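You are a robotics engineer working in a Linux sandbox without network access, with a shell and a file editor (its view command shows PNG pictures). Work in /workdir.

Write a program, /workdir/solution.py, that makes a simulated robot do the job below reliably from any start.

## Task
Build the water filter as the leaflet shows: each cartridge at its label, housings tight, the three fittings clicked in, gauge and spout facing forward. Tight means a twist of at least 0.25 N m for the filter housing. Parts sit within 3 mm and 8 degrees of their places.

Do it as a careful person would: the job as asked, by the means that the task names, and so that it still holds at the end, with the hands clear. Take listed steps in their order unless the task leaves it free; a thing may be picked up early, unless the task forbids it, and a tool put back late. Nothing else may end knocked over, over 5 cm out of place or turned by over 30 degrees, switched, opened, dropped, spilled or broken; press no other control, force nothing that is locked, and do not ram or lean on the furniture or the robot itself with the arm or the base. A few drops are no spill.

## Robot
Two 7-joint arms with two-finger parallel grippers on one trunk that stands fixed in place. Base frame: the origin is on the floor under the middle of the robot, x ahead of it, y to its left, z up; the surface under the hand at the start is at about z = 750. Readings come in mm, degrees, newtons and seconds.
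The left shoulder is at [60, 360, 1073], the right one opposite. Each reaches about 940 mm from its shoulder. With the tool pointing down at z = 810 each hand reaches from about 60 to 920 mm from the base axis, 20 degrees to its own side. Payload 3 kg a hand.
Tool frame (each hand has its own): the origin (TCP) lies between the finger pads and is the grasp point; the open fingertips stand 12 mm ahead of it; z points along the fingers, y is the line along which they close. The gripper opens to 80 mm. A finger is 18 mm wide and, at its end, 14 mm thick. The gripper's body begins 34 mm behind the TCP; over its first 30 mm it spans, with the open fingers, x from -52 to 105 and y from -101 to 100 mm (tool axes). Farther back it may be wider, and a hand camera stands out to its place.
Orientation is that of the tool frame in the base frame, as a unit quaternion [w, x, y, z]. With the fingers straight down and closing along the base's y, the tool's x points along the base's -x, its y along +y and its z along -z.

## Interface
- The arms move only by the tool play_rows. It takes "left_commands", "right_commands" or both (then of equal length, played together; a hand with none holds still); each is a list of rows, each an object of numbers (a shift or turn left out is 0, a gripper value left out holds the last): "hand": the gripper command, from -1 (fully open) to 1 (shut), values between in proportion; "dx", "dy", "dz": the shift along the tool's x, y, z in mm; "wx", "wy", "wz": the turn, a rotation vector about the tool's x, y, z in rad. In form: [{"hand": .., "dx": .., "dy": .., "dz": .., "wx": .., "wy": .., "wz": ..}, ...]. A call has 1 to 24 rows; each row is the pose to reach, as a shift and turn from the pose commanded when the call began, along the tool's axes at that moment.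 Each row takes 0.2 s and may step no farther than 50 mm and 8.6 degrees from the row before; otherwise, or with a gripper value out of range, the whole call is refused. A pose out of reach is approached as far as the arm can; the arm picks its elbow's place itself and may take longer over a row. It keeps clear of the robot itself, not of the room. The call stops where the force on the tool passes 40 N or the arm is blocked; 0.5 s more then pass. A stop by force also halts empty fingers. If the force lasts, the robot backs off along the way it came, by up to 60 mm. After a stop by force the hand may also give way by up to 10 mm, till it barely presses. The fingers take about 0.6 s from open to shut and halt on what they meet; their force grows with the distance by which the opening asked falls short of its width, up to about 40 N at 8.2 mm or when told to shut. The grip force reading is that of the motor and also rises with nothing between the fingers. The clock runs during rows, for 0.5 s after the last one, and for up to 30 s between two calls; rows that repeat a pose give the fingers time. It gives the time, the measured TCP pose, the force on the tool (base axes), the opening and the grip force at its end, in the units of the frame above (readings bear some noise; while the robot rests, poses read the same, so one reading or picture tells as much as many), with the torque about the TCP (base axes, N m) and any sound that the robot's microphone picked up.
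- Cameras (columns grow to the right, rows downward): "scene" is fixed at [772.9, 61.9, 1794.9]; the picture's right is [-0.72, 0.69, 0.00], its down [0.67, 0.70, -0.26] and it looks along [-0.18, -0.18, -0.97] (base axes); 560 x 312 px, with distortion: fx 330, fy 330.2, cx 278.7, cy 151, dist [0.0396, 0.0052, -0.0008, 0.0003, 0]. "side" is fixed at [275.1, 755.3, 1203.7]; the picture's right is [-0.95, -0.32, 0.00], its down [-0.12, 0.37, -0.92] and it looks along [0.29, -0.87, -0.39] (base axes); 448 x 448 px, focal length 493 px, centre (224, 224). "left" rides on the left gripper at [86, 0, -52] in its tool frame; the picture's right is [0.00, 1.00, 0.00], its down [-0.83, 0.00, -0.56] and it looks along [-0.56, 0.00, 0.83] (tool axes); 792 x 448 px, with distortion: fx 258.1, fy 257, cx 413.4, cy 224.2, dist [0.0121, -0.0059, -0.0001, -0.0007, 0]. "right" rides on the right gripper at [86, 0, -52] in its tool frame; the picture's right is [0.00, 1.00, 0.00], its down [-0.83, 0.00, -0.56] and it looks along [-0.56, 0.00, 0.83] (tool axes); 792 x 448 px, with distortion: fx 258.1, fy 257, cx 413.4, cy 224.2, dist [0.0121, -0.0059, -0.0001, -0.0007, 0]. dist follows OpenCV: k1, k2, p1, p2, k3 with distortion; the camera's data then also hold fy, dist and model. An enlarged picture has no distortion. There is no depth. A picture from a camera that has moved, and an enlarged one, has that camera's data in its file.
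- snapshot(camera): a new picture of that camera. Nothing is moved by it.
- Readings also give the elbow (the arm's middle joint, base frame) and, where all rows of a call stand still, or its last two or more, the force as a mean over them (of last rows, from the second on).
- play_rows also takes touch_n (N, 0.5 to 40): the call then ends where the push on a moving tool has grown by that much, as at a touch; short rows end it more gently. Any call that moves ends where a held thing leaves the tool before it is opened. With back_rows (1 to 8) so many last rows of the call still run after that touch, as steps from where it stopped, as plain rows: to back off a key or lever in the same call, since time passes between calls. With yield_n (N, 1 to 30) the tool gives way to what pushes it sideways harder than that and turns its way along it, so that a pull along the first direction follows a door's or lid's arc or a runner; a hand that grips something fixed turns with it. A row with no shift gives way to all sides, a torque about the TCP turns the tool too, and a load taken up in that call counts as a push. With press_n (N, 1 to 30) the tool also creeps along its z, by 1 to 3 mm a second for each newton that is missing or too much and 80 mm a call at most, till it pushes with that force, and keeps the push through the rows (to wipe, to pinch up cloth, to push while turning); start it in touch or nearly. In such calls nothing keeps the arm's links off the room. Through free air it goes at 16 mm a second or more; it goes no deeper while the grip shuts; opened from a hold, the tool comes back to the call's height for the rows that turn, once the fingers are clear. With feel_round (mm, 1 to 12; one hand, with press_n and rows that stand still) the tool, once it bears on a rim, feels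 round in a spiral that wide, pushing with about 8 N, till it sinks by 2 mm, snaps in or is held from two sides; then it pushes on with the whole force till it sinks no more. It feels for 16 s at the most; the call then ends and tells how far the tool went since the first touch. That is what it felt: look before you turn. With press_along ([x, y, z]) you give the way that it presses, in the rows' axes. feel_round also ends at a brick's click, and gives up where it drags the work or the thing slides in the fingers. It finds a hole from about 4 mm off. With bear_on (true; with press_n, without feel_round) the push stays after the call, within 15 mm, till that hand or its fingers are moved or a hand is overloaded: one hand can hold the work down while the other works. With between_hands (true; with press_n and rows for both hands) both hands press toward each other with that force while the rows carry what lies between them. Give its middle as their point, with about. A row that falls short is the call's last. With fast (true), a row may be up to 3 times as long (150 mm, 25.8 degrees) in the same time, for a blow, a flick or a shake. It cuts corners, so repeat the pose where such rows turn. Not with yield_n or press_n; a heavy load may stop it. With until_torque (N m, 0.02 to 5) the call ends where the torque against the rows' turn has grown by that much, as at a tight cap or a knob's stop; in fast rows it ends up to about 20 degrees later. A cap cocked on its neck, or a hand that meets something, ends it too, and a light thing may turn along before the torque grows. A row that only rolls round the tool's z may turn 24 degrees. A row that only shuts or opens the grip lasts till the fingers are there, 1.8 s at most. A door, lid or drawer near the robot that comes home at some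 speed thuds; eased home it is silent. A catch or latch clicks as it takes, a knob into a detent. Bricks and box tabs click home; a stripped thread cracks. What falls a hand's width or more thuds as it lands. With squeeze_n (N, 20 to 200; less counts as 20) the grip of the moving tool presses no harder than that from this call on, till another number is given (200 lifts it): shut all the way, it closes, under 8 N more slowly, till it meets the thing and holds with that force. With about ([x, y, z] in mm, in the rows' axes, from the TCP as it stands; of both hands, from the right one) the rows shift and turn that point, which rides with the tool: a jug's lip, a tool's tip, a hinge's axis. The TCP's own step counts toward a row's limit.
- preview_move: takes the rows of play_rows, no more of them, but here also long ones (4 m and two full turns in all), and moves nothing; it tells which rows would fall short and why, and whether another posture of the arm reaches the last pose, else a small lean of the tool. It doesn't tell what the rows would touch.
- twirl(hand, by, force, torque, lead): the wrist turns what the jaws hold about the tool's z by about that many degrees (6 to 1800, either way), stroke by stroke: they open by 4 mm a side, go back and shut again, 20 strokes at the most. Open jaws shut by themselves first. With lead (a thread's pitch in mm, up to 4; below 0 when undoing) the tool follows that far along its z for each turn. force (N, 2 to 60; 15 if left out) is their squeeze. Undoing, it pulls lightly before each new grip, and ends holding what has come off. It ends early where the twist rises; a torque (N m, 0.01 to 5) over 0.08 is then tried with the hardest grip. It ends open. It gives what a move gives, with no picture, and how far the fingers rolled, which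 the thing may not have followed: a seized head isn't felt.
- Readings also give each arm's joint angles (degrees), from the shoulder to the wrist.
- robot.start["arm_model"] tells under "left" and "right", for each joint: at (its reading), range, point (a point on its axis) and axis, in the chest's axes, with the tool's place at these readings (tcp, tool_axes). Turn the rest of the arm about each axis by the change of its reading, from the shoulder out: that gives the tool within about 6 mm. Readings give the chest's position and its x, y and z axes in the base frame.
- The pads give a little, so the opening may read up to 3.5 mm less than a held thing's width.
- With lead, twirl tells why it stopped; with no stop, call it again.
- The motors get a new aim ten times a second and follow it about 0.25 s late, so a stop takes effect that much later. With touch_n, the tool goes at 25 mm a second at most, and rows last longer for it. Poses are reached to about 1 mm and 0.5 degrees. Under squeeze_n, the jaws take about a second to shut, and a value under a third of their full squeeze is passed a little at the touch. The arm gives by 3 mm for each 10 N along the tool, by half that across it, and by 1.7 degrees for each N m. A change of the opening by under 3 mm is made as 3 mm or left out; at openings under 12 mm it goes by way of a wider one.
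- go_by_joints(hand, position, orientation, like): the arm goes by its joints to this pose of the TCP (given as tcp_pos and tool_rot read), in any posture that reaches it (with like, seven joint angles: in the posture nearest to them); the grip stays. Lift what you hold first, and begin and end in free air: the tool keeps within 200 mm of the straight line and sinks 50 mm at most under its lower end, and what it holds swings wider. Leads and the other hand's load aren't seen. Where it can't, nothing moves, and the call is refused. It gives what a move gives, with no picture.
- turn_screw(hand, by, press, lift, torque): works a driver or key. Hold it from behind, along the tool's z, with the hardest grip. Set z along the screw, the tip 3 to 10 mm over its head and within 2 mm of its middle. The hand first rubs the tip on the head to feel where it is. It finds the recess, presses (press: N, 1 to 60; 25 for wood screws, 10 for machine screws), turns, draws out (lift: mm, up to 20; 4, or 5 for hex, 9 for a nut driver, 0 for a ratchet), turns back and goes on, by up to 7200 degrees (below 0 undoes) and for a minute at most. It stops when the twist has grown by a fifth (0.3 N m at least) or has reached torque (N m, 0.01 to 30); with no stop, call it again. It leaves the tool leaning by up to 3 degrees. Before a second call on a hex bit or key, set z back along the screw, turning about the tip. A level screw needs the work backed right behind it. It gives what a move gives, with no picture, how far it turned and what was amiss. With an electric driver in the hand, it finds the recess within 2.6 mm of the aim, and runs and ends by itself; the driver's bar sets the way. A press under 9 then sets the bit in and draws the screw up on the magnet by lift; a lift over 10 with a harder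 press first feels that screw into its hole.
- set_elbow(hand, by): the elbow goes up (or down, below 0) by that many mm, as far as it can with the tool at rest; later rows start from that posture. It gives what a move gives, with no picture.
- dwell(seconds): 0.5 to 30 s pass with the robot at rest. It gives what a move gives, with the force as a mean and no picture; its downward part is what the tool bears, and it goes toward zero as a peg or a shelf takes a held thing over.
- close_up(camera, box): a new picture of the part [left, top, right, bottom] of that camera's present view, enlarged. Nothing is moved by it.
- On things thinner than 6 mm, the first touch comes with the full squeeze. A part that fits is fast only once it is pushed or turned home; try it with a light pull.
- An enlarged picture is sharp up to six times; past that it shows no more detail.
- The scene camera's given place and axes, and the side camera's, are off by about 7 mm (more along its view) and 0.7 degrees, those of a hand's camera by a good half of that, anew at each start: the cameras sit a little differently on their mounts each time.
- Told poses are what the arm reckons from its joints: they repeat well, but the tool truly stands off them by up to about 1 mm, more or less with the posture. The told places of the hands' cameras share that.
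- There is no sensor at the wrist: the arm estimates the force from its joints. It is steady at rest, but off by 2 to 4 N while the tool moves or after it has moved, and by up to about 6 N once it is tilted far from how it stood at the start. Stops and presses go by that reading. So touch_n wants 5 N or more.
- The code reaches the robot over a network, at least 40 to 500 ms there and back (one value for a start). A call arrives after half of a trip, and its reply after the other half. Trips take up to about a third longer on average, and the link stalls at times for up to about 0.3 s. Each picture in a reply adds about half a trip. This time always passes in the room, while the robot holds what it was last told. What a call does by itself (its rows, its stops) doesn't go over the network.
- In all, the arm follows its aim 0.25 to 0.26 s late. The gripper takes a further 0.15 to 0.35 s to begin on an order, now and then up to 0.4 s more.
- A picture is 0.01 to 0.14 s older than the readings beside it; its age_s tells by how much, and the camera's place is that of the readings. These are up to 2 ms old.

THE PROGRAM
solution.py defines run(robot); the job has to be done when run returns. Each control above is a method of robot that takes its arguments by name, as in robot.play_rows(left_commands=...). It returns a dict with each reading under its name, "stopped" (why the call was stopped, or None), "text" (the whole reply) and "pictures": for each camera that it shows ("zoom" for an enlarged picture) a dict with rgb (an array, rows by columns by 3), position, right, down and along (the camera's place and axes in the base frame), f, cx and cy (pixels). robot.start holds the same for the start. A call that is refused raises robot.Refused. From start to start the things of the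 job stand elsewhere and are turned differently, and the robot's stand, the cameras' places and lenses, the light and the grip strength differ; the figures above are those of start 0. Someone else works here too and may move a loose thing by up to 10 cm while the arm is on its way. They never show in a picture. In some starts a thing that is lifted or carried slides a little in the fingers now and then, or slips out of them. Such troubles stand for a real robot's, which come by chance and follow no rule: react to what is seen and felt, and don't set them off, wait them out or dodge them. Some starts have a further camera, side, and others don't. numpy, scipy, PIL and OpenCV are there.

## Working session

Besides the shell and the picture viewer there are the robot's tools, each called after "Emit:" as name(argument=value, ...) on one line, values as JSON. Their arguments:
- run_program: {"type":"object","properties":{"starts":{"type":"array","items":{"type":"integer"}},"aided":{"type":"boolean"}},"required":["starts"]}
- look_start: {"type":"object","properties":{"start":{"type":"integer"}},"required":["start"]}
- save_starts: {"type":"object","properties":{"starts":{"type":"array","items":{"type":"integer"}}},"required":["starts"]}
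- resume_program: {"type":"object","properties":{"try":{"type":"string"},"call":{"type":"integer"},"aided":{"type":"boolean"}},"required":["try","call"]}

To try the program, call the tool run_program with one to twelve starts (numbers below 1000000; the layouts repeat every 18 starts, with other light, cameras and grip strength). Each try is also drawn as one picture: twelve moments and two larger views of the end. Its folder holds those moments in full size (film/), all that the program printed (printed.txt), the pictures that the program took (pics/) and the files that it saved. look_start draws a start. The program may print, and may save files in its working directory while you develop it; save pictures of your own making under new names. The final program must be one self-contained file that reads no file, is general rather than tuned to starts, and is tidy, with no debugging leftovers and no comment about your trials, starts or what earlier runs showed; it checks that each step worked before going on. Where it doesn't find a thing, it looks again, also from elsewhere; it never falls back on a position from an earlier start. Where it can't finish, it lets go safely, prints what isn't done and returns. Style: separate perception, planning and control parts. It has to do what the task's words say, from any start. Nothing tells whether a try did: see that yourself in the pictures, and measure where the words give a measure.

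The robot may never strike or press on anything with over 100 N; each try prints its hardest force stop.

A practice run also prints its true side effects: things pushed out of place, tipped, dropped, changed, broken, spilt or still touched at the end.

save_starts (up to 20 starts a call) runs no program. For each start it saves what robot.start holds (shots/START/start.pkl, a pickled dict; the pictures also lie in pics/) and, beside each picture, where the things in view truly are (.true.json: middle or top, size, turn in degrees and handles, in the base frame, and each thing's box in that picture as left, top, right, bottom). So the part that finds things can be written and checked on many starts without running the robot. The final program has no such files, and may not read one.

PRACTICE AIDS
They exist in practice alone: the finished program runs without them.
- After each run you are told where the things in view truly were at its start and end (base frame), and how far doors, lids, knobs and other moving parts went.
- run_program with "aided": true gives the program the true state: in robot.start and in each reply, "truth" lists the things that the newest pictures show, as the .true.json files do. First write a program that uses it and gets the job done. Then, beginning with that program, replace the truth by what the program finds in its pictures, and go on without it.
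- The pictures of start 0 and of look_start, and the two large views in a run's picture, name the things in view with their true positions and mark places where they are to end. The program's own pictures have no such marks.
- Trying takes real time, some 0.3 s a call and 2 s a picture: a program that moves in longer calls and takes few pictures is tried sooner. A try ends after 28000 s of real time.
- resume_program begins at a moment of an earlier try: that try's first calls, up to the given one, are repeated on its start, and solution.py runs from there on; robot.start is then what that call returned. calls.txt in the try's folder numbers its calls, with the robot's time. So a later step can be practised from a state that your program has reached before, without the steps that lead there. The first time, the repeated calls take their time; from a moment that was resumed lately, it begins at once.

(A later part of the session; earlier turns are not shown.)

```bash
cd /workdir; wc -l src/*.py dev/*.py; cat src/20_shapes.py src/22_kinds.py
```

```text
   175 src/10_geometry.py
   178 src/20_shapes.py
   146 src/22_kinds.py
   194 src/30_edges.py
   290 src/32_find.py
   261 src/40_plan.py
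   186 src/50_control.py
   418 src/60_job.py
    19 dev/build.py
    19 dev/dry.py
    13 dev/e1.py
    22 dev/e2.py
    13 dev/e3.py
    12 dev/ed.py
    78 dev/eng.py
    23 dev/h1.py
    32 dev/lib0.py
    47 dev/lib1.py
    26 dev/m1.py
    24 dev/meas.py
   109 dev/mock.py
    16 dev/mont.py
    16 dev/p1.py
    29 dev/p2.py
    18 dev/p3.py
    11 dev/p4.py
    20 dev/p5.py
    37 dev/p6.py
    12 dev/p7.py
    32 dev/p8.py
    33 dev/plan1.py
    25 dev/plan2.py
    61 dev/pv.py
    20 dev/q1.py
    10 dev/q2.py
    10 dev/q3.py
    15 dev/q4.py
    16 dev/rp.py
    37 dev/t1.py
    25 dev/t2.py
    25 dev/t3.py
    49 dev/t4.py
     9 dev/t5.py
     7 dev/truths.py
     7 dev/v.py
   141 dev/wrap.py
    30 dev/x1.py
  2996 total

# ======================================================================================
# The kit: what its parts look like, how they rest and where they are held
# ======================================================================================

# A key weighs log(red, green, blue) so that it is higher inside an edge than outside.
RED, ORANGE, BRASS = np.array([(2, -2, 0), (1.6, 0, -1.6), (1, 1, -2)])
BLUE, GREEN, PALE_BLUE, BEIGE = np.array([(-2.3, 0, 2.3), (-1.6, 3.2, -1.6), (-10, 0, 10), (8, 4, -12)])
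DARK, LIGHT, ANY = np.array([(-1.5, -1.5, -1.5), (1.5, 1.5, 1.5), (0, 0, 0)])

Edges = namedtuple("Edges", "points tangents inwards keys")


class Shape:
    """The edges that a rigid thing shows, drawn in its own frame."""

    def __init__(self, clear=False, chrome=False):
        self.clear, self.chrome = clear, chrome
        self.fixed = np.zeros((0, 6, 3))  # point, tangent, inward, key, two face normals
        self.round = np.zeros((0, 4, 3))  # axis point, tangent, radius, key
        self.solids = []

    def _add(self, pose, points, tangents, inwards, key, face, other_face):
        rows = np.stack(np.broadcast_arrays(points, tangents, inwards, key, face, other_face), 1)
        rows[:, [1, 2, 4, 5]] = rows[:, [1, 2, 4, 5]] @ pose[:3, :3].T
        rows[:, 0] = carry(pose, points)
        self.fixed = np.concatenate([self.fixed, rows])
        return self

    @staticmethod
    def _hoop(z, radius):
        out = circle(int(14 + 1.2 * radius))
        return out * radius + z * Z, np.cross(Z, out), out

    def rim(self, z, radius, key, facing, pose=SAME):
        """The end of a cylinder, where it stands out against the background."""
        points, tangents, out = self._hoop(z, radius)
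        return self._add(pose, points, tangents, -out - facing * Z, key, out, facing * Z)

    def bevel(self, z, radius, size, key):
        """The top of a cylinder with its edge bevelled."""
        for height, reach, lower in ((z - size, radius, True), (z, radius - size, False)):
            points, tangents, out = self._hoop(height, reach)
            self._add(SAME, points, tangents, -out - Z, key, unit(out + Z), out if lower else Z)
        return self

    def disc(self, z, radius, key, facing, pose=SAME):
        """A round patch or hole in an end face."""
        points, tangents, out = self._hoop(z, radius)
        return self._add(pose, points, tangents, -out, key, facing * Z, 0 * Z)

    def band(self, z, radius, key, toward, pose=SAME):
        """A change of colour round a cylinder's wall."""
        points, tangents, out = self._hoop(z, radius)
        return self._add(pose, points, tangents, toward * Z, key, out, 0 * Z)

    def rectangle(self, middle, half_x, half_y, key, step):
        for along, out, length, reach in ((X, Y, half_x, half_y), (Y, X, half_y, half_x)):
            ticks = np.linspace(-length, length, int(2 * length / step) + 2)[1:-1, None]
            for side in (out, -out):
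                self._add(shift(middle), ticks * along + side * reach, along, -side, key, Z, 0 * Z)
        return self

    def tube(self, path, radius, key):
        rows = np.broadcast_arrays(path, unit(np.gradient(path, axis=0)), radius, key)
        self.round = np.concatenate([self.round, np.stack(rows, 1)])
        return self

    def wall(self, low, high, radius, key, pose=SAME):
        heights = np.linspace(low, high, int((high - low) / 4) + 4)[1:-1, None]
        self.solids.append(Rod(low * Z, high * Z, radius).at(pose))
        return self.tube(carry(pose, heights * Z), radius, key)

    def add(self, other, pose):
        """Take in another shape that has this pose in the own frame."""
        fixed, tubes = other.fixed.copy(), other.round.copy()
        for rows, vectors in ((fixed, [1, 2, 4, 5]), (tubes, [1])):
            rows[:, 0], rows[:, vectors] = carry(pose, rows[:, 0]), rows[:, vectors] @ pose[:3, :3].T
        self.fixed, self.round = np.concatenate([self.fixed, fixed]), np.concatenate([self.round, tubes])
        self.solids += [solid.at(pose) for solid in other.solids]
        return self

    def edges(self, pose, eye, blockers=()):
        """The edges in sight of the eye when the thing has this pose."""
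        local_eye = carry(inverse(pose), eye)
        sight = unit(local_eye - self.fixed[:, 0])
        facing = np.einsum("nfk,nk->nf", self.fixed[:, 4:], sight) > 0.12
        rows = [self.fixed[facing[:, 0] ^ facing[:, 1], :4]]
        middle, tangent, radius, key = self.round.transpose(1, 0, 2)
        sight = local_eye - middle
        sight -= tangent * (sight * tangent).sum(1, keepdims=True)
        near = np.minimum(radius / (norm(sight, axis=1, keepdims=True) + 1e-9), 1)
        aside = np.cross(tangent, unit(sight)) * np.sqrt(1 - near ** 2)
        for out in (near * unit(sight) + aside, near * unit(sight) - aside):
            rows.append(np.stack([middle + radius * out, tangent, -out, key], 1)[near[:, 0] < 0.7])
        rows = np.concatenate(rows)
        for solid in () if self.clear else self.solids:
            rows = rows[~solid.hides(rows[:, 0], local_eye)]
        rows[:, :3] = rows[:, :3] @ pose[:3, :3].T
        rows[:, 0] += place(pose)
        for solid in blockers:
            rows = rows[~solid.hides(rows[:, 0], eye)]
        return Edges(*rows.transpose(1, 0, 2))


# The board's frame lies in the middle of its top; x points away from its front edge.
TABLE_HEIGHT, BOARD_THICKNESS = 750, 5
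BOARD = Shape().rectangle(0 * Z, 170, 350, DARK, 14)
RAILS = [np.array([-95, y, 0]) for y in (85, 0, -85)]
HOLDERS = {"gauge": np.array([-125, 255, 0]), "connector": np.array([-125, 165, 0]),
           "spout": np.array([-70, -235, 0])}
HOLDER = Shape().wall(0, 13, 10, ANY).disc(13, 10, LIGHT, 1).disc(13, 5.5, DARK, 1)

# The base's frame lies on its top under the middle spigot; the labels are on its -x side.
BASE_HEIGHT = 26
SEATS = [np.array([0, y, 0]) for y in (85, 0, -85)]
LABELS = [seat + (-53.8, 27.3, 0.3) for seat in SEATS]
PORTS = {"gauge": np.array([19.9, 140.2, 0]), "connector": np.array([-34.1, 140.2, 0]),
         "spout": np.array([-34.1, -140.2, 0])}


def base_shape(rough):
    shape = Shape()
    for label in LABELS:
        shape.rectangle(label, 7.2, 7.2, ANY, 2.2)
    for port in map(shift, PORTS.values()):
        shape.wall(0, 14, 9.8, DARK, port).rim(0.3, 9.9, DARK, -1, port)
        shape.rim(13.5, 10, DARK, 1, port).disc(13.4, 5, DARK, 1, port)
    if rough:
        return shape.rectangle((-15, 0, -4), 58.5, 160, LIGHT, 8)
    for seat in map(shift, SEATS):
        shape.wall(2, 13, 23.5, ANY, seat).wall(15, 27, 7, ANY, seat)
    return shape


def cartridge_shape(key):
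    shape = Shape().wall(4.8, 71.6, 19.95, key)
    for end, band, facing in ((0, 4.7, -1), (76.3, 71.7, 1)):
        shape.band(band, 20, key, -facing).disc(end, 19.85, key, facing)
        shape.disc(end - facing, 7.4, DARK, facing)
    shape.solids = [Rod(0.5 * Z, 75.5 * Z, 20)]
    return shape


def housing_shape():
    collar = 0.8 * PALE_BLUE + 0.4 * LIGHT
    shape = Shape(clear=True).wall(0, 12.3, 28.9, PALE_BLUE).wall(12.3, 94, 27.3, PALE_BLUE)
    shape.rim(0, 28.7, PALE_BLUE, -1).rim(12.3, 28.8, collar, 1).disc(12.7, 24.3, -collar, 1)
    return shape.bevel(95, 27.1, 2.3, PALE_BLUE)


def connector_shape():
    shape = Shape().wall(0, 12, 5, ORANGE).wall(12, 15, 8.5, ORANGE).wall(15, 31, 8, ORANGE)
    shape.wall(31, 46, 5.1, ORANGE).rim(0.3, 4.6, ORANGE, -1).rim(12, 8.5, ORANGE, -1)
    return shape.rim(31, 8, ORANGE, 1).rim(46, 4.4, ORANGE, 1)


def gauge_shape():
    dial = shift(0, 0, 43.5) @ turn(Y, -90)
    shape = Shape().wall(0, 12, 5, BRASS).wall(12, 16, 8.5, BRASS).wall(16, 25, 5, BRASS)
    shape.rim(0.3, 4.6, BRASS, -1).rim(12, 8.5, BRASS, -1).rim(16, 8.5, BRASS, 1)
    shape.wall(-8, 8, 19, DARK, dial).rim(-7, 18.9, DARK, -1, dial).rim(7, 18.9, DARK, 1, dial)
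    return shape.disc(8.5, 17.3, LIGHT, 1, dial)


def spout_shape():
    bends = np.array([(0, 45), (0, 60), (0, 75), (-1, 88), (-3.9, 99.2), (-10.2, 107.3), (-20.1, 112.7),
                      (-32, 114), (-44.4, 112.5), (-54, 105.5), (-57.3, 94), (-57.5, 82)])
    path = np.insert(CubicSpline(range(12), bends)(np.linspace(0, 11, 34)), 1, 0, axis=1)
    shape = Shape(chrome=True).tube(path, 5, ANY).wall(17, 43.5, 7.55, ANY).disc(43.5, 7.55, ANY, 1)
    shape.solids += [Rod(a, b, 5) for a, b in itertools.pairwise(path[::3])] + [Rod(0 * Z, 17 * Z, 7)]
    return shape


BASE, ROUGH_BASE = base_shape(False), base_shape(True)
RING = Shape().tube(26.3 * circle(40), 2.2, RED)
CAP = Shape().wall(0, 11, 23, BLUE).rim(0.3, 23, BLUE, -1).bevel(12.2, 23, 1.6, BLUE)


# What stands about: in the board's frame, and in the base's.
FURNITURE = [
    Block((-170, -350, -1), (170, 350, 0)),
    Block((0, -212, 0), (330, 212, 1), shift(183, -240, -5) @ turn(Y, -54.1)),  # the leaflet
    Block((328, 40, 380), (450, 290, 400)),  # the water dispenser
    Block((70, -580, 0), (110, -375, 14)),  # a toothbrush
    Rod(np.array([90, -623, 0]), np.array([90, -623, 260]), 75),  # a spray bottle
    *[Block(rail + (-34, -12.5, 0), rail + (34, 12.5, 7.5)) for rail in RAILS],
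    *[Rod(spot, spot + 13 * Z, 10) for spot in HOLDERS.values()]]
BASE_SOLIDS = [
    Block((-73.5, -160, -1), (43.5, 160, 0)),
    *[Rod(seat, seat + height * Z, radius) for seat in SEATS for height, radius in ((14, 23.5), (30, 7))],
    *[Rod(port, port + 13.5 * Z, 10) for port in PORTS.values()]]

# A grasp is the tool's pose in a part's frame; slant is the angle between fingers and part.
Grasp = namedtuple("Grasp", "pose width opening slant")


def grasps(points, slants, width, opening, spins=(0,), rolls=(0,)):
    """Grasps at points of a part, spun about the part's axis and rolled about the tool's."""
    return [Grasp(turn(Z, spin) @ shift(point) @ turn(Y, -slant) @ DOWN @ turn(Z, roll + side),
                  width, opening, abs(slant))
            for point, slant, spin, roll, side in itertools.product(points, slants, spins, rolls, (0, 180))]


def fingertip_depth(slant):
    """How far slanted fingers reach below the TCP."""
    return 12 * math.cos(math.radians(slant)) + 9 * math.sin(math.radians(slant))


@dataclass(eq=False)
class Kind:
    """A sort of part.  Its z runs from the end that goes in first to the other end."""
    name: str
    shape: Shape
    key: np.ndarray  # its telltale colour,
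    spot: np.ndarray  # and a point that has this colour
    middle: np.ndarray
    size: float
    rests: list  # poses in which it lies still on a surface at z = 0
    grasps: list
    count: int = 1
    round: bool = True  # whether a turn about its z makes no difference
    stem: bool = False  # whether it is a fitting, which stands only in a holder

    def outline(self):
        return np.vstack([solid.skin(6) for solid in self.shape.solids or [Rod(-2 * Z, 2 * Z, 28.5)]])


def lying(height, roll=0, dip=0):
    return shift(0, 0, height) @ turn(Y, 90 + dip) @ turn(Z, roll)


def cartridge(name, key):
    return Kind(name, cartridge_shape(key), key, 45 * Z, 38 * Z, 76, [SAME, lying(20)],
                grasps([61 * Z], (0, 15, 30, 45, 55), 39, 58) + grasps([28 * Z, 48 * Z], (70, 90), 39, 56))


RINGS = Kind("ring", RING, RED, 0 * Z, 0 * Z, 56, [shift(0, 0, 10), shift(0, 0, 2)], [
    grasp for slant in (0, 10, 20) for y in (26.3, -26.3)
    for grasp in grasps([(0, y, fingertip_depth(slant) - 1.3)], [slant], 4.5, 16)], count=3)
SEDIMENT, CARBON, MINERAL = cartridge("sediment", BEIGE), cartridge("carbon", DARK), cartridge("mineral", GREEN)
CAPS = Kind("cap", CAP, BLUE, 8 * Z, 6 * Z, 46, [SAME], [
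    grasp for slant in (0, 12, 24)
    for grasp in grasps([(fingertip_depth(slant) + 1.5) * Z], [slant], 45, 60)], count=3)
HOUSINGS = Kind("housing", housing_shape(), PALE_BLUE, 47 * Z, 47.5 * Z, 95, [SAME, lying(28, dip=0.6)],
                grasps([79 * Z], (0, 15, 30), 54, 68) + grasps([(-2, 0, 82)], (40, 50), 54, 68)
                + grasps([(-2, 0, z) for z in (28, 47, 66)], (70, 90), 54, 66), count=3)
GAUGE = Kind("gauge", gauge_shape(), BRASS, 14 * Z, 31 * Z, 62,
             [shift(0, 0, 1), lying(8.6, 0, 0.6), lying(8.6, 180, 0.6)],
             grasps([50 * Z], (0, 15, 28), 16, 30, (90, -90)) + grasps([(-7.5, 0, 45)], (45,), 37.5, 50, (0, 180))
             + grasps([(-5, 0, 43.5)], (90,), 37.5, 50, (0, 180), range(-45, 46, 15)), round=False, stem=True)
CONNECTOR = Kind("connector", connector_shape(), ORANGE, 23 * Z, 23 * Z, 46, [shift(0, 0, 1), lying(9, dip=2)],
                 grasps([31 * Z], (0, 15, 30), 15.5, 28) + grasps([(-7.5, 0, 30)], (45,), 15.5, 28)
                 + grasps([(-5, 0, z) for z in (14, 23, 32)], (90,), 15.8, 25)
                 + grasps([(-6.8, 0, 23)], (90,), 45, 55, rolls=(90,)), stem=True)
SPOUT = Kind("spout", spout_shape(), LIGHT, np.array([-28, 0, 114]), np.array([-27, 0, 59]), 118,
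             [shift(0, 0, 1), lying(7.5, 90, 1), lying(7.5, -90, 1)],
             grasps([(-4, 0, 105)], (0, 15, -15, 30, -30), 9.5, 26)
             + grasps([(-8.5, 0, 34)], (45,), 14.5, 28, (90, -90)) + grasps([(-6, 0, 34)], (90,), 14.5, 28, (90, -90)),
             round=False, stem=True)
CARTRIDGES = [SEDIMENT, CARBON, MINERAL]
KINDS = [RINGS, CAPS, CONNECTOR, MINERAL, HOUSINGS, GAUGE, CARBON, SEDIMENT, SPOUT]


def in_holder(kind, pose):
    return kind.stem and pose[2, 2] > 0.5


@dataclass(eq=False)
class Part:
    kind: Kind
    pose: np.ndarray
    score: float = 1.0

    @property
    def middle(self):
        return carry(self.pose, self.kind.middle)

    @property
    def upright(self):
        return self.pose[2, 2] > 0.85

    @property
    def solids(self):
        return [solid.at(self.pose) for solid in self.kind.shape.solids]

    @property
    def outline(self):
        return carry(self.pose, self.kind.outline)


OPEN, PLACED, DONE = "open", "placed", "done"  # a placed part has yet to be made fast and checked


@dataclass(eq=False)
class Goal:
    """A part's place on the base: heights are those of the part's lower end."""
    kind: Kind
    spot: np.ndarray
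    entry: float  # where it meets what it goes onto,
    landing: float  # where it is let go,
    home: float  # and where it ends
    state: str = OPEN
    turned: float = 0  # how far a housing has been screwed

    def pose(self, base, height):
        return base @ shift(self.spot + height * Z)

    def part(self, base):
        return Part(self.kind, self.pose(base, self.home if self.state == DONE else self.landing))


def leaflet_steps(labels):
    """The leaflet's steps in their order; within a step the order is free."""
    return [
        [Goal(RINGS, seat, 32, 15.5, 2) for seat in SEATS],
        [Goal(kind, seat, 30, 14, 14) for kind, seat in zip(labels[::-1], SEATS[::-1])],
        [Goal(CAPS, seat, 90, 81, 81) for seat in SEATS[::-1]],
        [Goal(HOUSINGS, seat, 93, 12, 4.5) for seat in SEATS],
        [Goal(kind, PORTS[kind.name], 14, 2, 1) for kind in (GAUGE, CONNECTOR)],
        [Goal(SPOUT, PORTS["spout"], 14, 2, 1)]]
```

```bash
cd /workdir; cat src/60_job.py
```

```text
# ======================================================================================
# The job
# ======================================================================================

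PARKING = {side: shift(430, 380 * sign, 1080) @ DOWN for side, sign in SIDES.items()}
LOOKOUTS = {"left": [(-90, 0), (-90, 260), (50, 230)], "right": [(-90, -260), (50, -240)]}
LOOKOUT_HEIGHT = 255
THREAD_PITCH, THREAD_TURN = 2.5, 1080
TIGHT = 0.35  # N m, with a margin for the error of the reading
MOST_ROUNDS, MOST_SETBACKS = 70, 12

Load = namedtuple("Load", "move hold")  # hold is the carried part's pose in the tool frame


class Job:
    """The leaflet's steps, each made of looking, planning, moving and checking."""

    def __init__(self, robot):
        self.arms = {side: Arm(robot, side) for side in SIDES}
        self.planner = Planner({side: arm.shoulder for side, arm in self.arms.items()})
        self.world, self.load, self.surveys = None, None, 0

    # ---- getting about

    def travel(self, arm, target):
        if target is not PARKING[arm.side]:
            self.make_way(arm)
        points = hand_outline(5 * math.ceil(arm.width / 5))[0]
        loaded = self.load is not None and self.load.move.side == arm.side
        if loaded:
            points = np.vstack([points, carry(self.load.hold, self.load.move.part.kind.outline)])
        relief = Relief(self.world.bench.solids(self.world.parts()))
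        arm.fly(*route(arm.shoulder, arm.pose, arm.roll, target, points, relief, loaded))

    def park(self, arm):
        if gap(arm.pose, PARKING[arm.side])[0] > 30:
            self.travel(arm, PARKING[arm.side])
            if np.abs(arm.joints - arm.easy_joints)[[2, 4]].max() > 35:
                arm.unwind(PARKING[arm.side])

    def make_way(self, arm):
        for other in self.arms.values():
            if other is not arm:
                self.park(other)

    def in_reach(self, arm, tools):
        """Whether the robot's own preview finds that the arm can go through these tool poses."""
        self.make_way(arm)
        above = at_height(tools[0], max(tools[0][2, 3], 900))
        way = glide(arm.shoulder, arm.pose, arm.roll, above, 44)[::-5][::-1]
        short = arm.shortfall([*way, *tools])
        if short is not None:
            self.planner.shunned.append((arm.side, tools[np.clip(short - len(way), 0, len(tools) - 1)]))
        return short is None

    @contextlib.contextmanager
    def trying(self, arm, tool):
        """Have the planner shun a tool pose if what is done at it gets blocked."""
        try:
            yield
        except Blocked:
            self.planner.shunned.append((arm.side, tool))
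            raise

    # ---- looking

    def find_bench(self):
        for yaw in (None, 0, 30, -30):
            for arm in self.arms.values() if yaw is not None else ():
                arm.fly(glide(arm.shoulder, arm.pose, arm.roll, PARKING[arm.side] @ turn(Z, yaw), 44)[1:])
            views = [arm.snapshot() for arm in self.arms.values()]
            board = find_board(views)
            base = find_base(views, board.pose)
            if min(board.score, base.score) > LIKELY:
                return Bench(board.pose, base.pose)
        raise Setback("the base is not to be seen")

    def calibrate(self, arm):
        """Learn how the hand's camera sits, from pictures of the base."""
        def picture(x, y, z, yaw, lean):
            tool = bench.base @ shift(x, y * sign, z) @ turn(Z, yaw * sign) @ turn(Y, -lean) @ DOWN
            self.travel(arm, within_reach(arm.shoulder, tool))
            return arm.zoom(carry(bench.base, lattice((-65, 35), (-150, 150), (0, 30))))

        bench, sign = self.world.bench, SIDES[arm.side]
        for z in (170, 195):
            arm.mount_error = SAME
            rolled = [picture(-86, 60, z, yaw * sign - 12, 0) for yaw in (-80, 0, 80)]
            tilted = [[picture(-130, 120, z, -35, 22)], [picture(-40, -20, z + 20, 10, -15)]]
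            mount_error, base = calibrate([rolled, *tilted], bench.base)
            if base.score > 0.5:
                arm.mount_error, bench.base = mount_error, level(base.pose)
                return
            bench.base = find_base([arm.snapshot()], bench.board).pose
        raise Setback(f"the {arm.side} camera does not show the base clearly")

    def overview(self, arm):
        """Pictures of the arm's side of the board, from other places at each survey."""
        views, yaw = [], (0, 25, -25)[self.surveys % 3]
        for x, y in LOOKOUTS[arm.side]:
            tool = self.world.bench.board @ shift(x, y - 2 * yaw, LOOKOUT_HEIGHT) @ turn(Z, yaw) @ DOWN
            self.travel(arm, within_reach(arm.shoulder, tool))
            views.append(arm.snapshot())
        return views

    def survey(self):
        """Look over the whole bench; the first time, also calibrate the cameras and read the labels."""
        first, views = self.surveys == 0, []
        if first:
            self.world = World(self.find_bench(), leaflet_steps(CARTRIDGES))
        for arm in self.arms.values():
            if first:
                self.calibrate(arm)
            views += self.overview(arm)
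        if first:
            self.world.steps = leaflet_steps(read_labels(views, self.world.bench.base))
        self.world.take_stock(views)
        self.surveys += 1

    def sight_base(self, arm, spot, blockers=()):
        """Refit the base to a picture of the part of it around a spot (base frame)."""
        bench = self.world.bench
        region = np.clip(spot + lattice((-70, 50), (-110, 110), (0, 60)), (-70, -155, 0), (35, 155, 60))
        base = locate(assembly(self.world.goals), bench.base, spot, arm.zoom(carry(bench.base, region)), blockers, 0.5)
        if base.score < LIKELY:
            raise Setback("the base is not where it was")
        bench.base = base.pose

    # ---- moving one part

    def choose_move(self, goals):
        """The next move toward the first of these goals that allows one."""
        world = self.world
        for goal in goals:
            in_the_way = world.in_the_way(goal)
            parts = [part for part in world.loose if part.kind is goal.kind and set(in_the_way) <= {part}]
            for _ in range(4 if parts else 0):
                move = min((self.planner.next_move(part, goal, world.bench, world.parts(but=part)) for part in parts),
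                           key=lambda option: option.cost)
                if np.isinf(move.cost):
                    break
                if all(self.in_reach(self.arms[move.side], [tool]) for tool in (move.pick, move.drop)):
                    return move
        raise Setback(f"no {goals[0].kind.name} is seen where a hand can take it")

    def aim(self, arm, move):
        """Look at the part from above; the tool pose that takes it, or None if the move needs a new plan."""
        part, world = move.part, self.world
        self.travel(arm, shift(45 * Z) @ run_up(move.pick))
        arm.grip(move.grasp.opening)
        seen = look_closely(part, [arm.zoom(part.outline, 14)], world.bench, world.blockers(but=part))
        if seen.score < LIKELY + 0.05:
            world.doubted.append(part)
            raise Setback(f"the {part.kind.name} is not where it was")
        believed, part.pose = part.pose, seen.pose
        if apart(part.kind, believed, seen.pose) > 6:
            return None
        if part.kind.round:
            slide = shift(part.middle - carry(believed, part.kind.middle))
            return around(part.middle, tilt(believed[:3, 2], seen.pose[:3, 2])) @ slide @ move.pick
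        return seen.pose @ inverse(believed) @ move.pick

    def pick_up(self, arm, move, tool):
        part, grasp = move.part, move.grasp
        probe = 2.5 * (part.kind is RINGS)  # a ring is pinched just over the top that it lies on
        arm.settle(at_height(run_up(tool), arm.height))
        if arm.feel(run_up(tool), shift(-probe * Z) @ tool, slack=3 + probe) > 3 + probe:
            raise Blocked(f"the fingers met something beside the {part.kind.name}")
        arm.settle(at_height(tool, arm.height + 0.7) if probe else tool)
        arm.grip(0)
        if abs(arm.width - grasp.width) > 2.5:
            raise Blocked(f"the fingers did not close on the {part.kind.name}")
        hold = inverse(arm.pose) @ tool @ inverse(grasp.pose)
        hold[1, 3] = inverse(grasp.pose)[1, 3]  # the fingers centre what they close on
        if not any(arm.lift(16, 4) for _ in range(2)):
            raise Blocked(f"the {part.kind.name} does not come free")
        self.world.loose.remove(part)
        self.load = Load(move, hold)

    def holds(self, arm):
        return self.load is not None and arm.shut and abs(arm.width - self.load.move.grasp.width) < 3.5

    def sight_target(self, arm, target, goal):
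        """Look at the held part and at where it goes; the part's pose there, as now seen."""
        (move, hold), bench = self.load, self.world.bench
        kind, tool = move.part.kind, target @ inverse(hold)
        self.travel(arm, shift(20 * Z - 25 * unit(tool[:3, 0] * (1, 1, 0))) @ tool)
        held = look_at_held(kind, hold, arm.zoom(carry(arm.pose @ hold, kind.outline), 10))
        if held.score < LIKELY or not self.holds(arm):
            raise Setback(f"the {kind.name} is not seen in the fingers")
        self.load = Load(move, held.pose)
        blockers = Part(kind, arm.pose @ held.pose).solids
        if goal:
            before = bench.base
            self.sight_base(arm, goal.spot, blockers)
            return bench.base @ inverse(before) @ target
        if in_holder(kind, target):
            holder = shift(place(target) - place(kind.rests[0]))
            seen = locate(HOLDER, holder, 0 * Z, arm.zoom(place(holder)[None], 40), blockers, 0.1)
            return seen.pose @ inverse(holder) @ target if seen.score > LIKELY else target
        return target

    def set_down(self, arm, target, goal=None):
        """Lower the held part onto or into its target; a fitting is pushed into its port till it clicks."""
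        kind, clicks = self.load.move.part.kind, arm.clicks
        guided, latching = goal or in_holder(kind, target), goal and kind.stem
        for _ in range(3):
            target = self.sight_target(arm, target, goal)
            tool = target @ inverse(self.load.hold)
            arm.settle(at_height(tool, arm.height))
            arm.feel(shift(-4 * Z) @ tool, slack=7)
            if guided and kind is not RINGS and arm.height > tool[2, 3] + 4:
                arm.feel_round()
                arm.feel(at_height(arm.pose, tool[2, 3] - 4), slack=7)
            landed = arm.height < tool[2, 3] + (4 if guided else 7)
            if landed and latching and arm.clicks == clicks:
                arm.push_down()
            if landed and (not latching or arm.clicks > clicks or not arm.lift(8, 1.5)):
                return
        raise Blocked(f"the {kind.name} does not go into its place")

    def let_go(self, arm, goal=None):
        """Open the hand and back away from the part, which is now on its seat or loose."""
        (move, hold), self.load = self.load, None
        kind = move.part.kind
        if goal:
            goal.state, goal.turned = DONE if kind.stem else PLACED, 0
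        else:
            self.world.loose.append(Part(kind, self.world.bench.levelled(kind, arm.pose @ hold)))
        if kind is RINGS:
            arm.release_ring(-np.sign(hold[1, 3]))
        else:
            arm.grip(move.grasp.opening)
        arm.line(run_up(arm.pose), 12)

    def carry_out(self, move):
        arm = self.arms[move.side]
        with self.trying(arm, move.pick):
            tool = self.aim(arm, move)
            if tool is None:
                return
            self.pick_up(arm, move, tool)
        with self.trying(arm, move.drop):
            self.set_down(arm, move.drop @ inverse(move.grasp.pose), move.goal)
            self.let_go(arm, move.goal)
            if move.goal and move.goal.state == PLACED and move.part.kind is not HOUSINGS:
                self.finish(arm, move.goal)

    # ---- making parts fast

    def finish(self, arm, goal):
        """Press a ring down, and see that the part is at home; the hand is over the seat."""
        world = self.world
        if goal.kind is RINGS:
            self.press_ring(arm, goal)
        self.travel(arm, shift(30 * Z) @ arm.pose)
        self.sight_base(arm, goal.spot, goal.part(world.bench.base).solids)
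        home = goal.pose(world.bench.base, goal.home)
        seen = look_at_seated(goal.kind, home, arm.zoom(carry(home, goal.kind.outline), 12), world.blockers(but=goal))
        if seen.score < LIKELY or apart(goal.kind, seen.pose, home) > 3.5:
            goal.state = OPEN
            world.loose.append(Part(goal.kind, *seen))
            raise Blocked(f"the {goal.kind.name} is not seated")
        goal.state = DONE

    def revisit(self, goal):
        """Bring a hand over a part that is on its seat, and finish it."""
        costs, tools = self.planner.seatings(goal, self.world.bench, self.world.parts(but=goal))
        if np.isinf(costs.min()):
            raise Setback(f"no hand gets to the {goal.kind.name} on its seat")
        best = np.unravel_index(costs.argmin(), costs.shape)
        arm = self.arms[list(SIDES)[best[0]]]
        with self.trying(arm, tools[best]):
            self.travel(arm, run_up(tools[best]))
            self.sight_base(arm, goal.spot, goal.part(self.world.bench.base).solids)
            self.finish(arm, goal)

    def press_ring(self, arm, goal):
        """Push a ring down its boss with both fingertips."""
        slant = angle_between(arm.pose[:3, 2], -Z)
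        tips = place(goal.pose(self.world.bench.base, goal.home + 2.2 + fingertip_depth(slant)))
        tool = shift(tips - place(arm.pose)) @ arm.pose
        arm.settle(at_height(tool, arm.height))
        arm.grip(49)
        arm.feel(shift(-3 * Z) @ tool, slack=4.5)

    def choose_stroke(self, goal):
        world = self.world
        home = goal.pose(world.bench.base, goal.home)
        relief = Relief(world.bench.solids([part for part in world.parts()
                                            if norm((part.middle - place(home))[:2]) > 20]))
        for _ in range(4):
            stroke = self.planner.screw_stroke(home, relief)
            if np.isinf(stroke.cost):
                break
            angles = spaced(0, stroke.sweep, 25)
            if self.in_reach(self.arms[stroke.side], [home @ turn(Z, -angle) @ stroke.start for angle in angles]):
                return stroke
        raise Setback("no hand can turn the housing")

    def screw(self, arm, goal, stroke):
        """Grip the housing, turn it by one stroke and let go; tell whether it is tight."""
        axis, start = stroke.grasp.pose[2, :3], arm.pose
        quick = 7.5 if stroke.grasp.slant else 20
        arm.grip(0)
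        if abs(arm.width - stroke.grasp.width) > 2.5:
            goal.state = OPEN if arm.width < 50 else PLACED
            raise Blocked("the housing is not between the fingers")
        brisk = float(np.clip(THREAD_TURN - 180 - goal.turned, 0, stroke.sweep))
        resists = (arm.spin(axis, brisk, THREAD_PITCH, quick, until_torque=0.6)
                   or arm.spin(axis, stroke.sweep - brisk, THREAD_PITCH, 4, until_torque=0.45))
        if resists:
            arm.wring(axis, TIGHT + 0.25)
        swept = wrapped(heading(start[:3, 1]) - heading(arm.pose[:3, 1]), 150)
        goal.turned += max(swept, 20)
        loaded = arm.torque[2]
        arm.grip(stroke.grasp.opening - 4)
        if resists and loaded - arm.torque[2] > TIGHT:
            return True
        arm.spin(axis, -swept, THREAD_PITCH, quick)
        return False

    def tighten(self, goal):
        """Screw a housing down its whole thread till it is tight."""
        stroke, bench = self.choose_stroke(goal), self.world.bench
        arm = self.arms[stroke.side]
        start = goal.pose(bench.base, goal.home + 2) @ stroke.start
        with self.trying(arm, start):
            self.travel(arm, shift(50 * Z) @ around(carry(bench.base, goal.spot), turn(Z, -stroke.sweep / 2)) @ start)
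            arm.grip(stroke.grasp.opening - 4)
            self.sight_base(arm, goal.spot, goal.part(bench.base).solids)
            start = goal.pose(bench.base, goal.home + 2) @ stroke.start
            self.travel(arm, start)
            arm.settle(at_height(start, arm.height))
            if arm.feel(start) > 3:
                raise Blocked("the fingers met the housing's top")
            while goal.turned < 1.6 * THREAD_TURN:
                arm.settle(start)
                if self.screw(arm, goal, stroke):
                    arm.line(shift(40 * Z) @ arm.pose, 12)
                    goal.state = DONE
                    return
        goal.state = OPEN
        raise Setback("the housing does not get tight")

    # ---- the whole

    def put_back(self, arm):
        move = self.load.move
        try:
            self.set_down(arm, move.part.pose)
        except Setback:
            if not self.holds(arm):
                raise
            self.travel(arm, move.pick)
            arm.settle(at_height(move.pick, arm.height))
            arm.feel(shift(-3 * Z) @ move.pick, slack=6)
        self.let_go(arm)

    def make_safe(self):
        """Put down whatever a hand holds and take both hands clear."""
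        if self.load and self.holds(self.arms[self.load.move.side]):
            self.put_back(self.arms[self.load.move.side])
        self.load = None
        for arm in self.arms.values():
            if arm.shut:
                arm.grip(arm.width + 12)
            if arm.height < 940:
                arm.line(at_height(arm.pose, 945), 20)
        for arm in self.arms.values() if self.world else ():
            try:
                self.park(arm)
            except Blocked:
                arm.unwind(PARKING[arm.side])

    def advance(self):
        """Do the next thing that the leaflet asks for."""
        goals = self.world.due()
        placed = next((goal for goal in goals if goal.state == PLACED), None)
        if placed is None:
            self.carry_out(self.choose_move(goals))
        elif placed.kind is HOUSINGS:
            self.tighten(placed)
        else:
            self.revisit(placed)

    def build(self):
        """Work through the leaflet; after a setback, make safe and look over the bench again."""
        setbacks, unsure = 0, True
        for _ in range(MOST_ROUNDS):
            try:
                if unsure:
                    self.make_safe()
                    self.survey()
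                    unsure = False
                if not self.world.due():
                    return
                self.advance()
            except Setback as setback:
                print(f"Setback: {setback}.")
                setbacks, unsure = setbacks + 1, True
                if setbacks > MOST_SETBACKS:
                    return

    def report(self):
        goals = self.world.goals if self.world else itertools.chain(*leaflet_steps(CARTRIDGES))
        missing = [goal.kind.name for goal in goals if goal.state != DONE]
        print(f"Not done: {', '.join(missing)}." if missing else "The water filter is built.")


def run(robot):
    job = Job(robot)
    job.build()
    for _ in range(2):
        with contextlib.suppress(Setback):
            job.make_safe()
    job.report()
```

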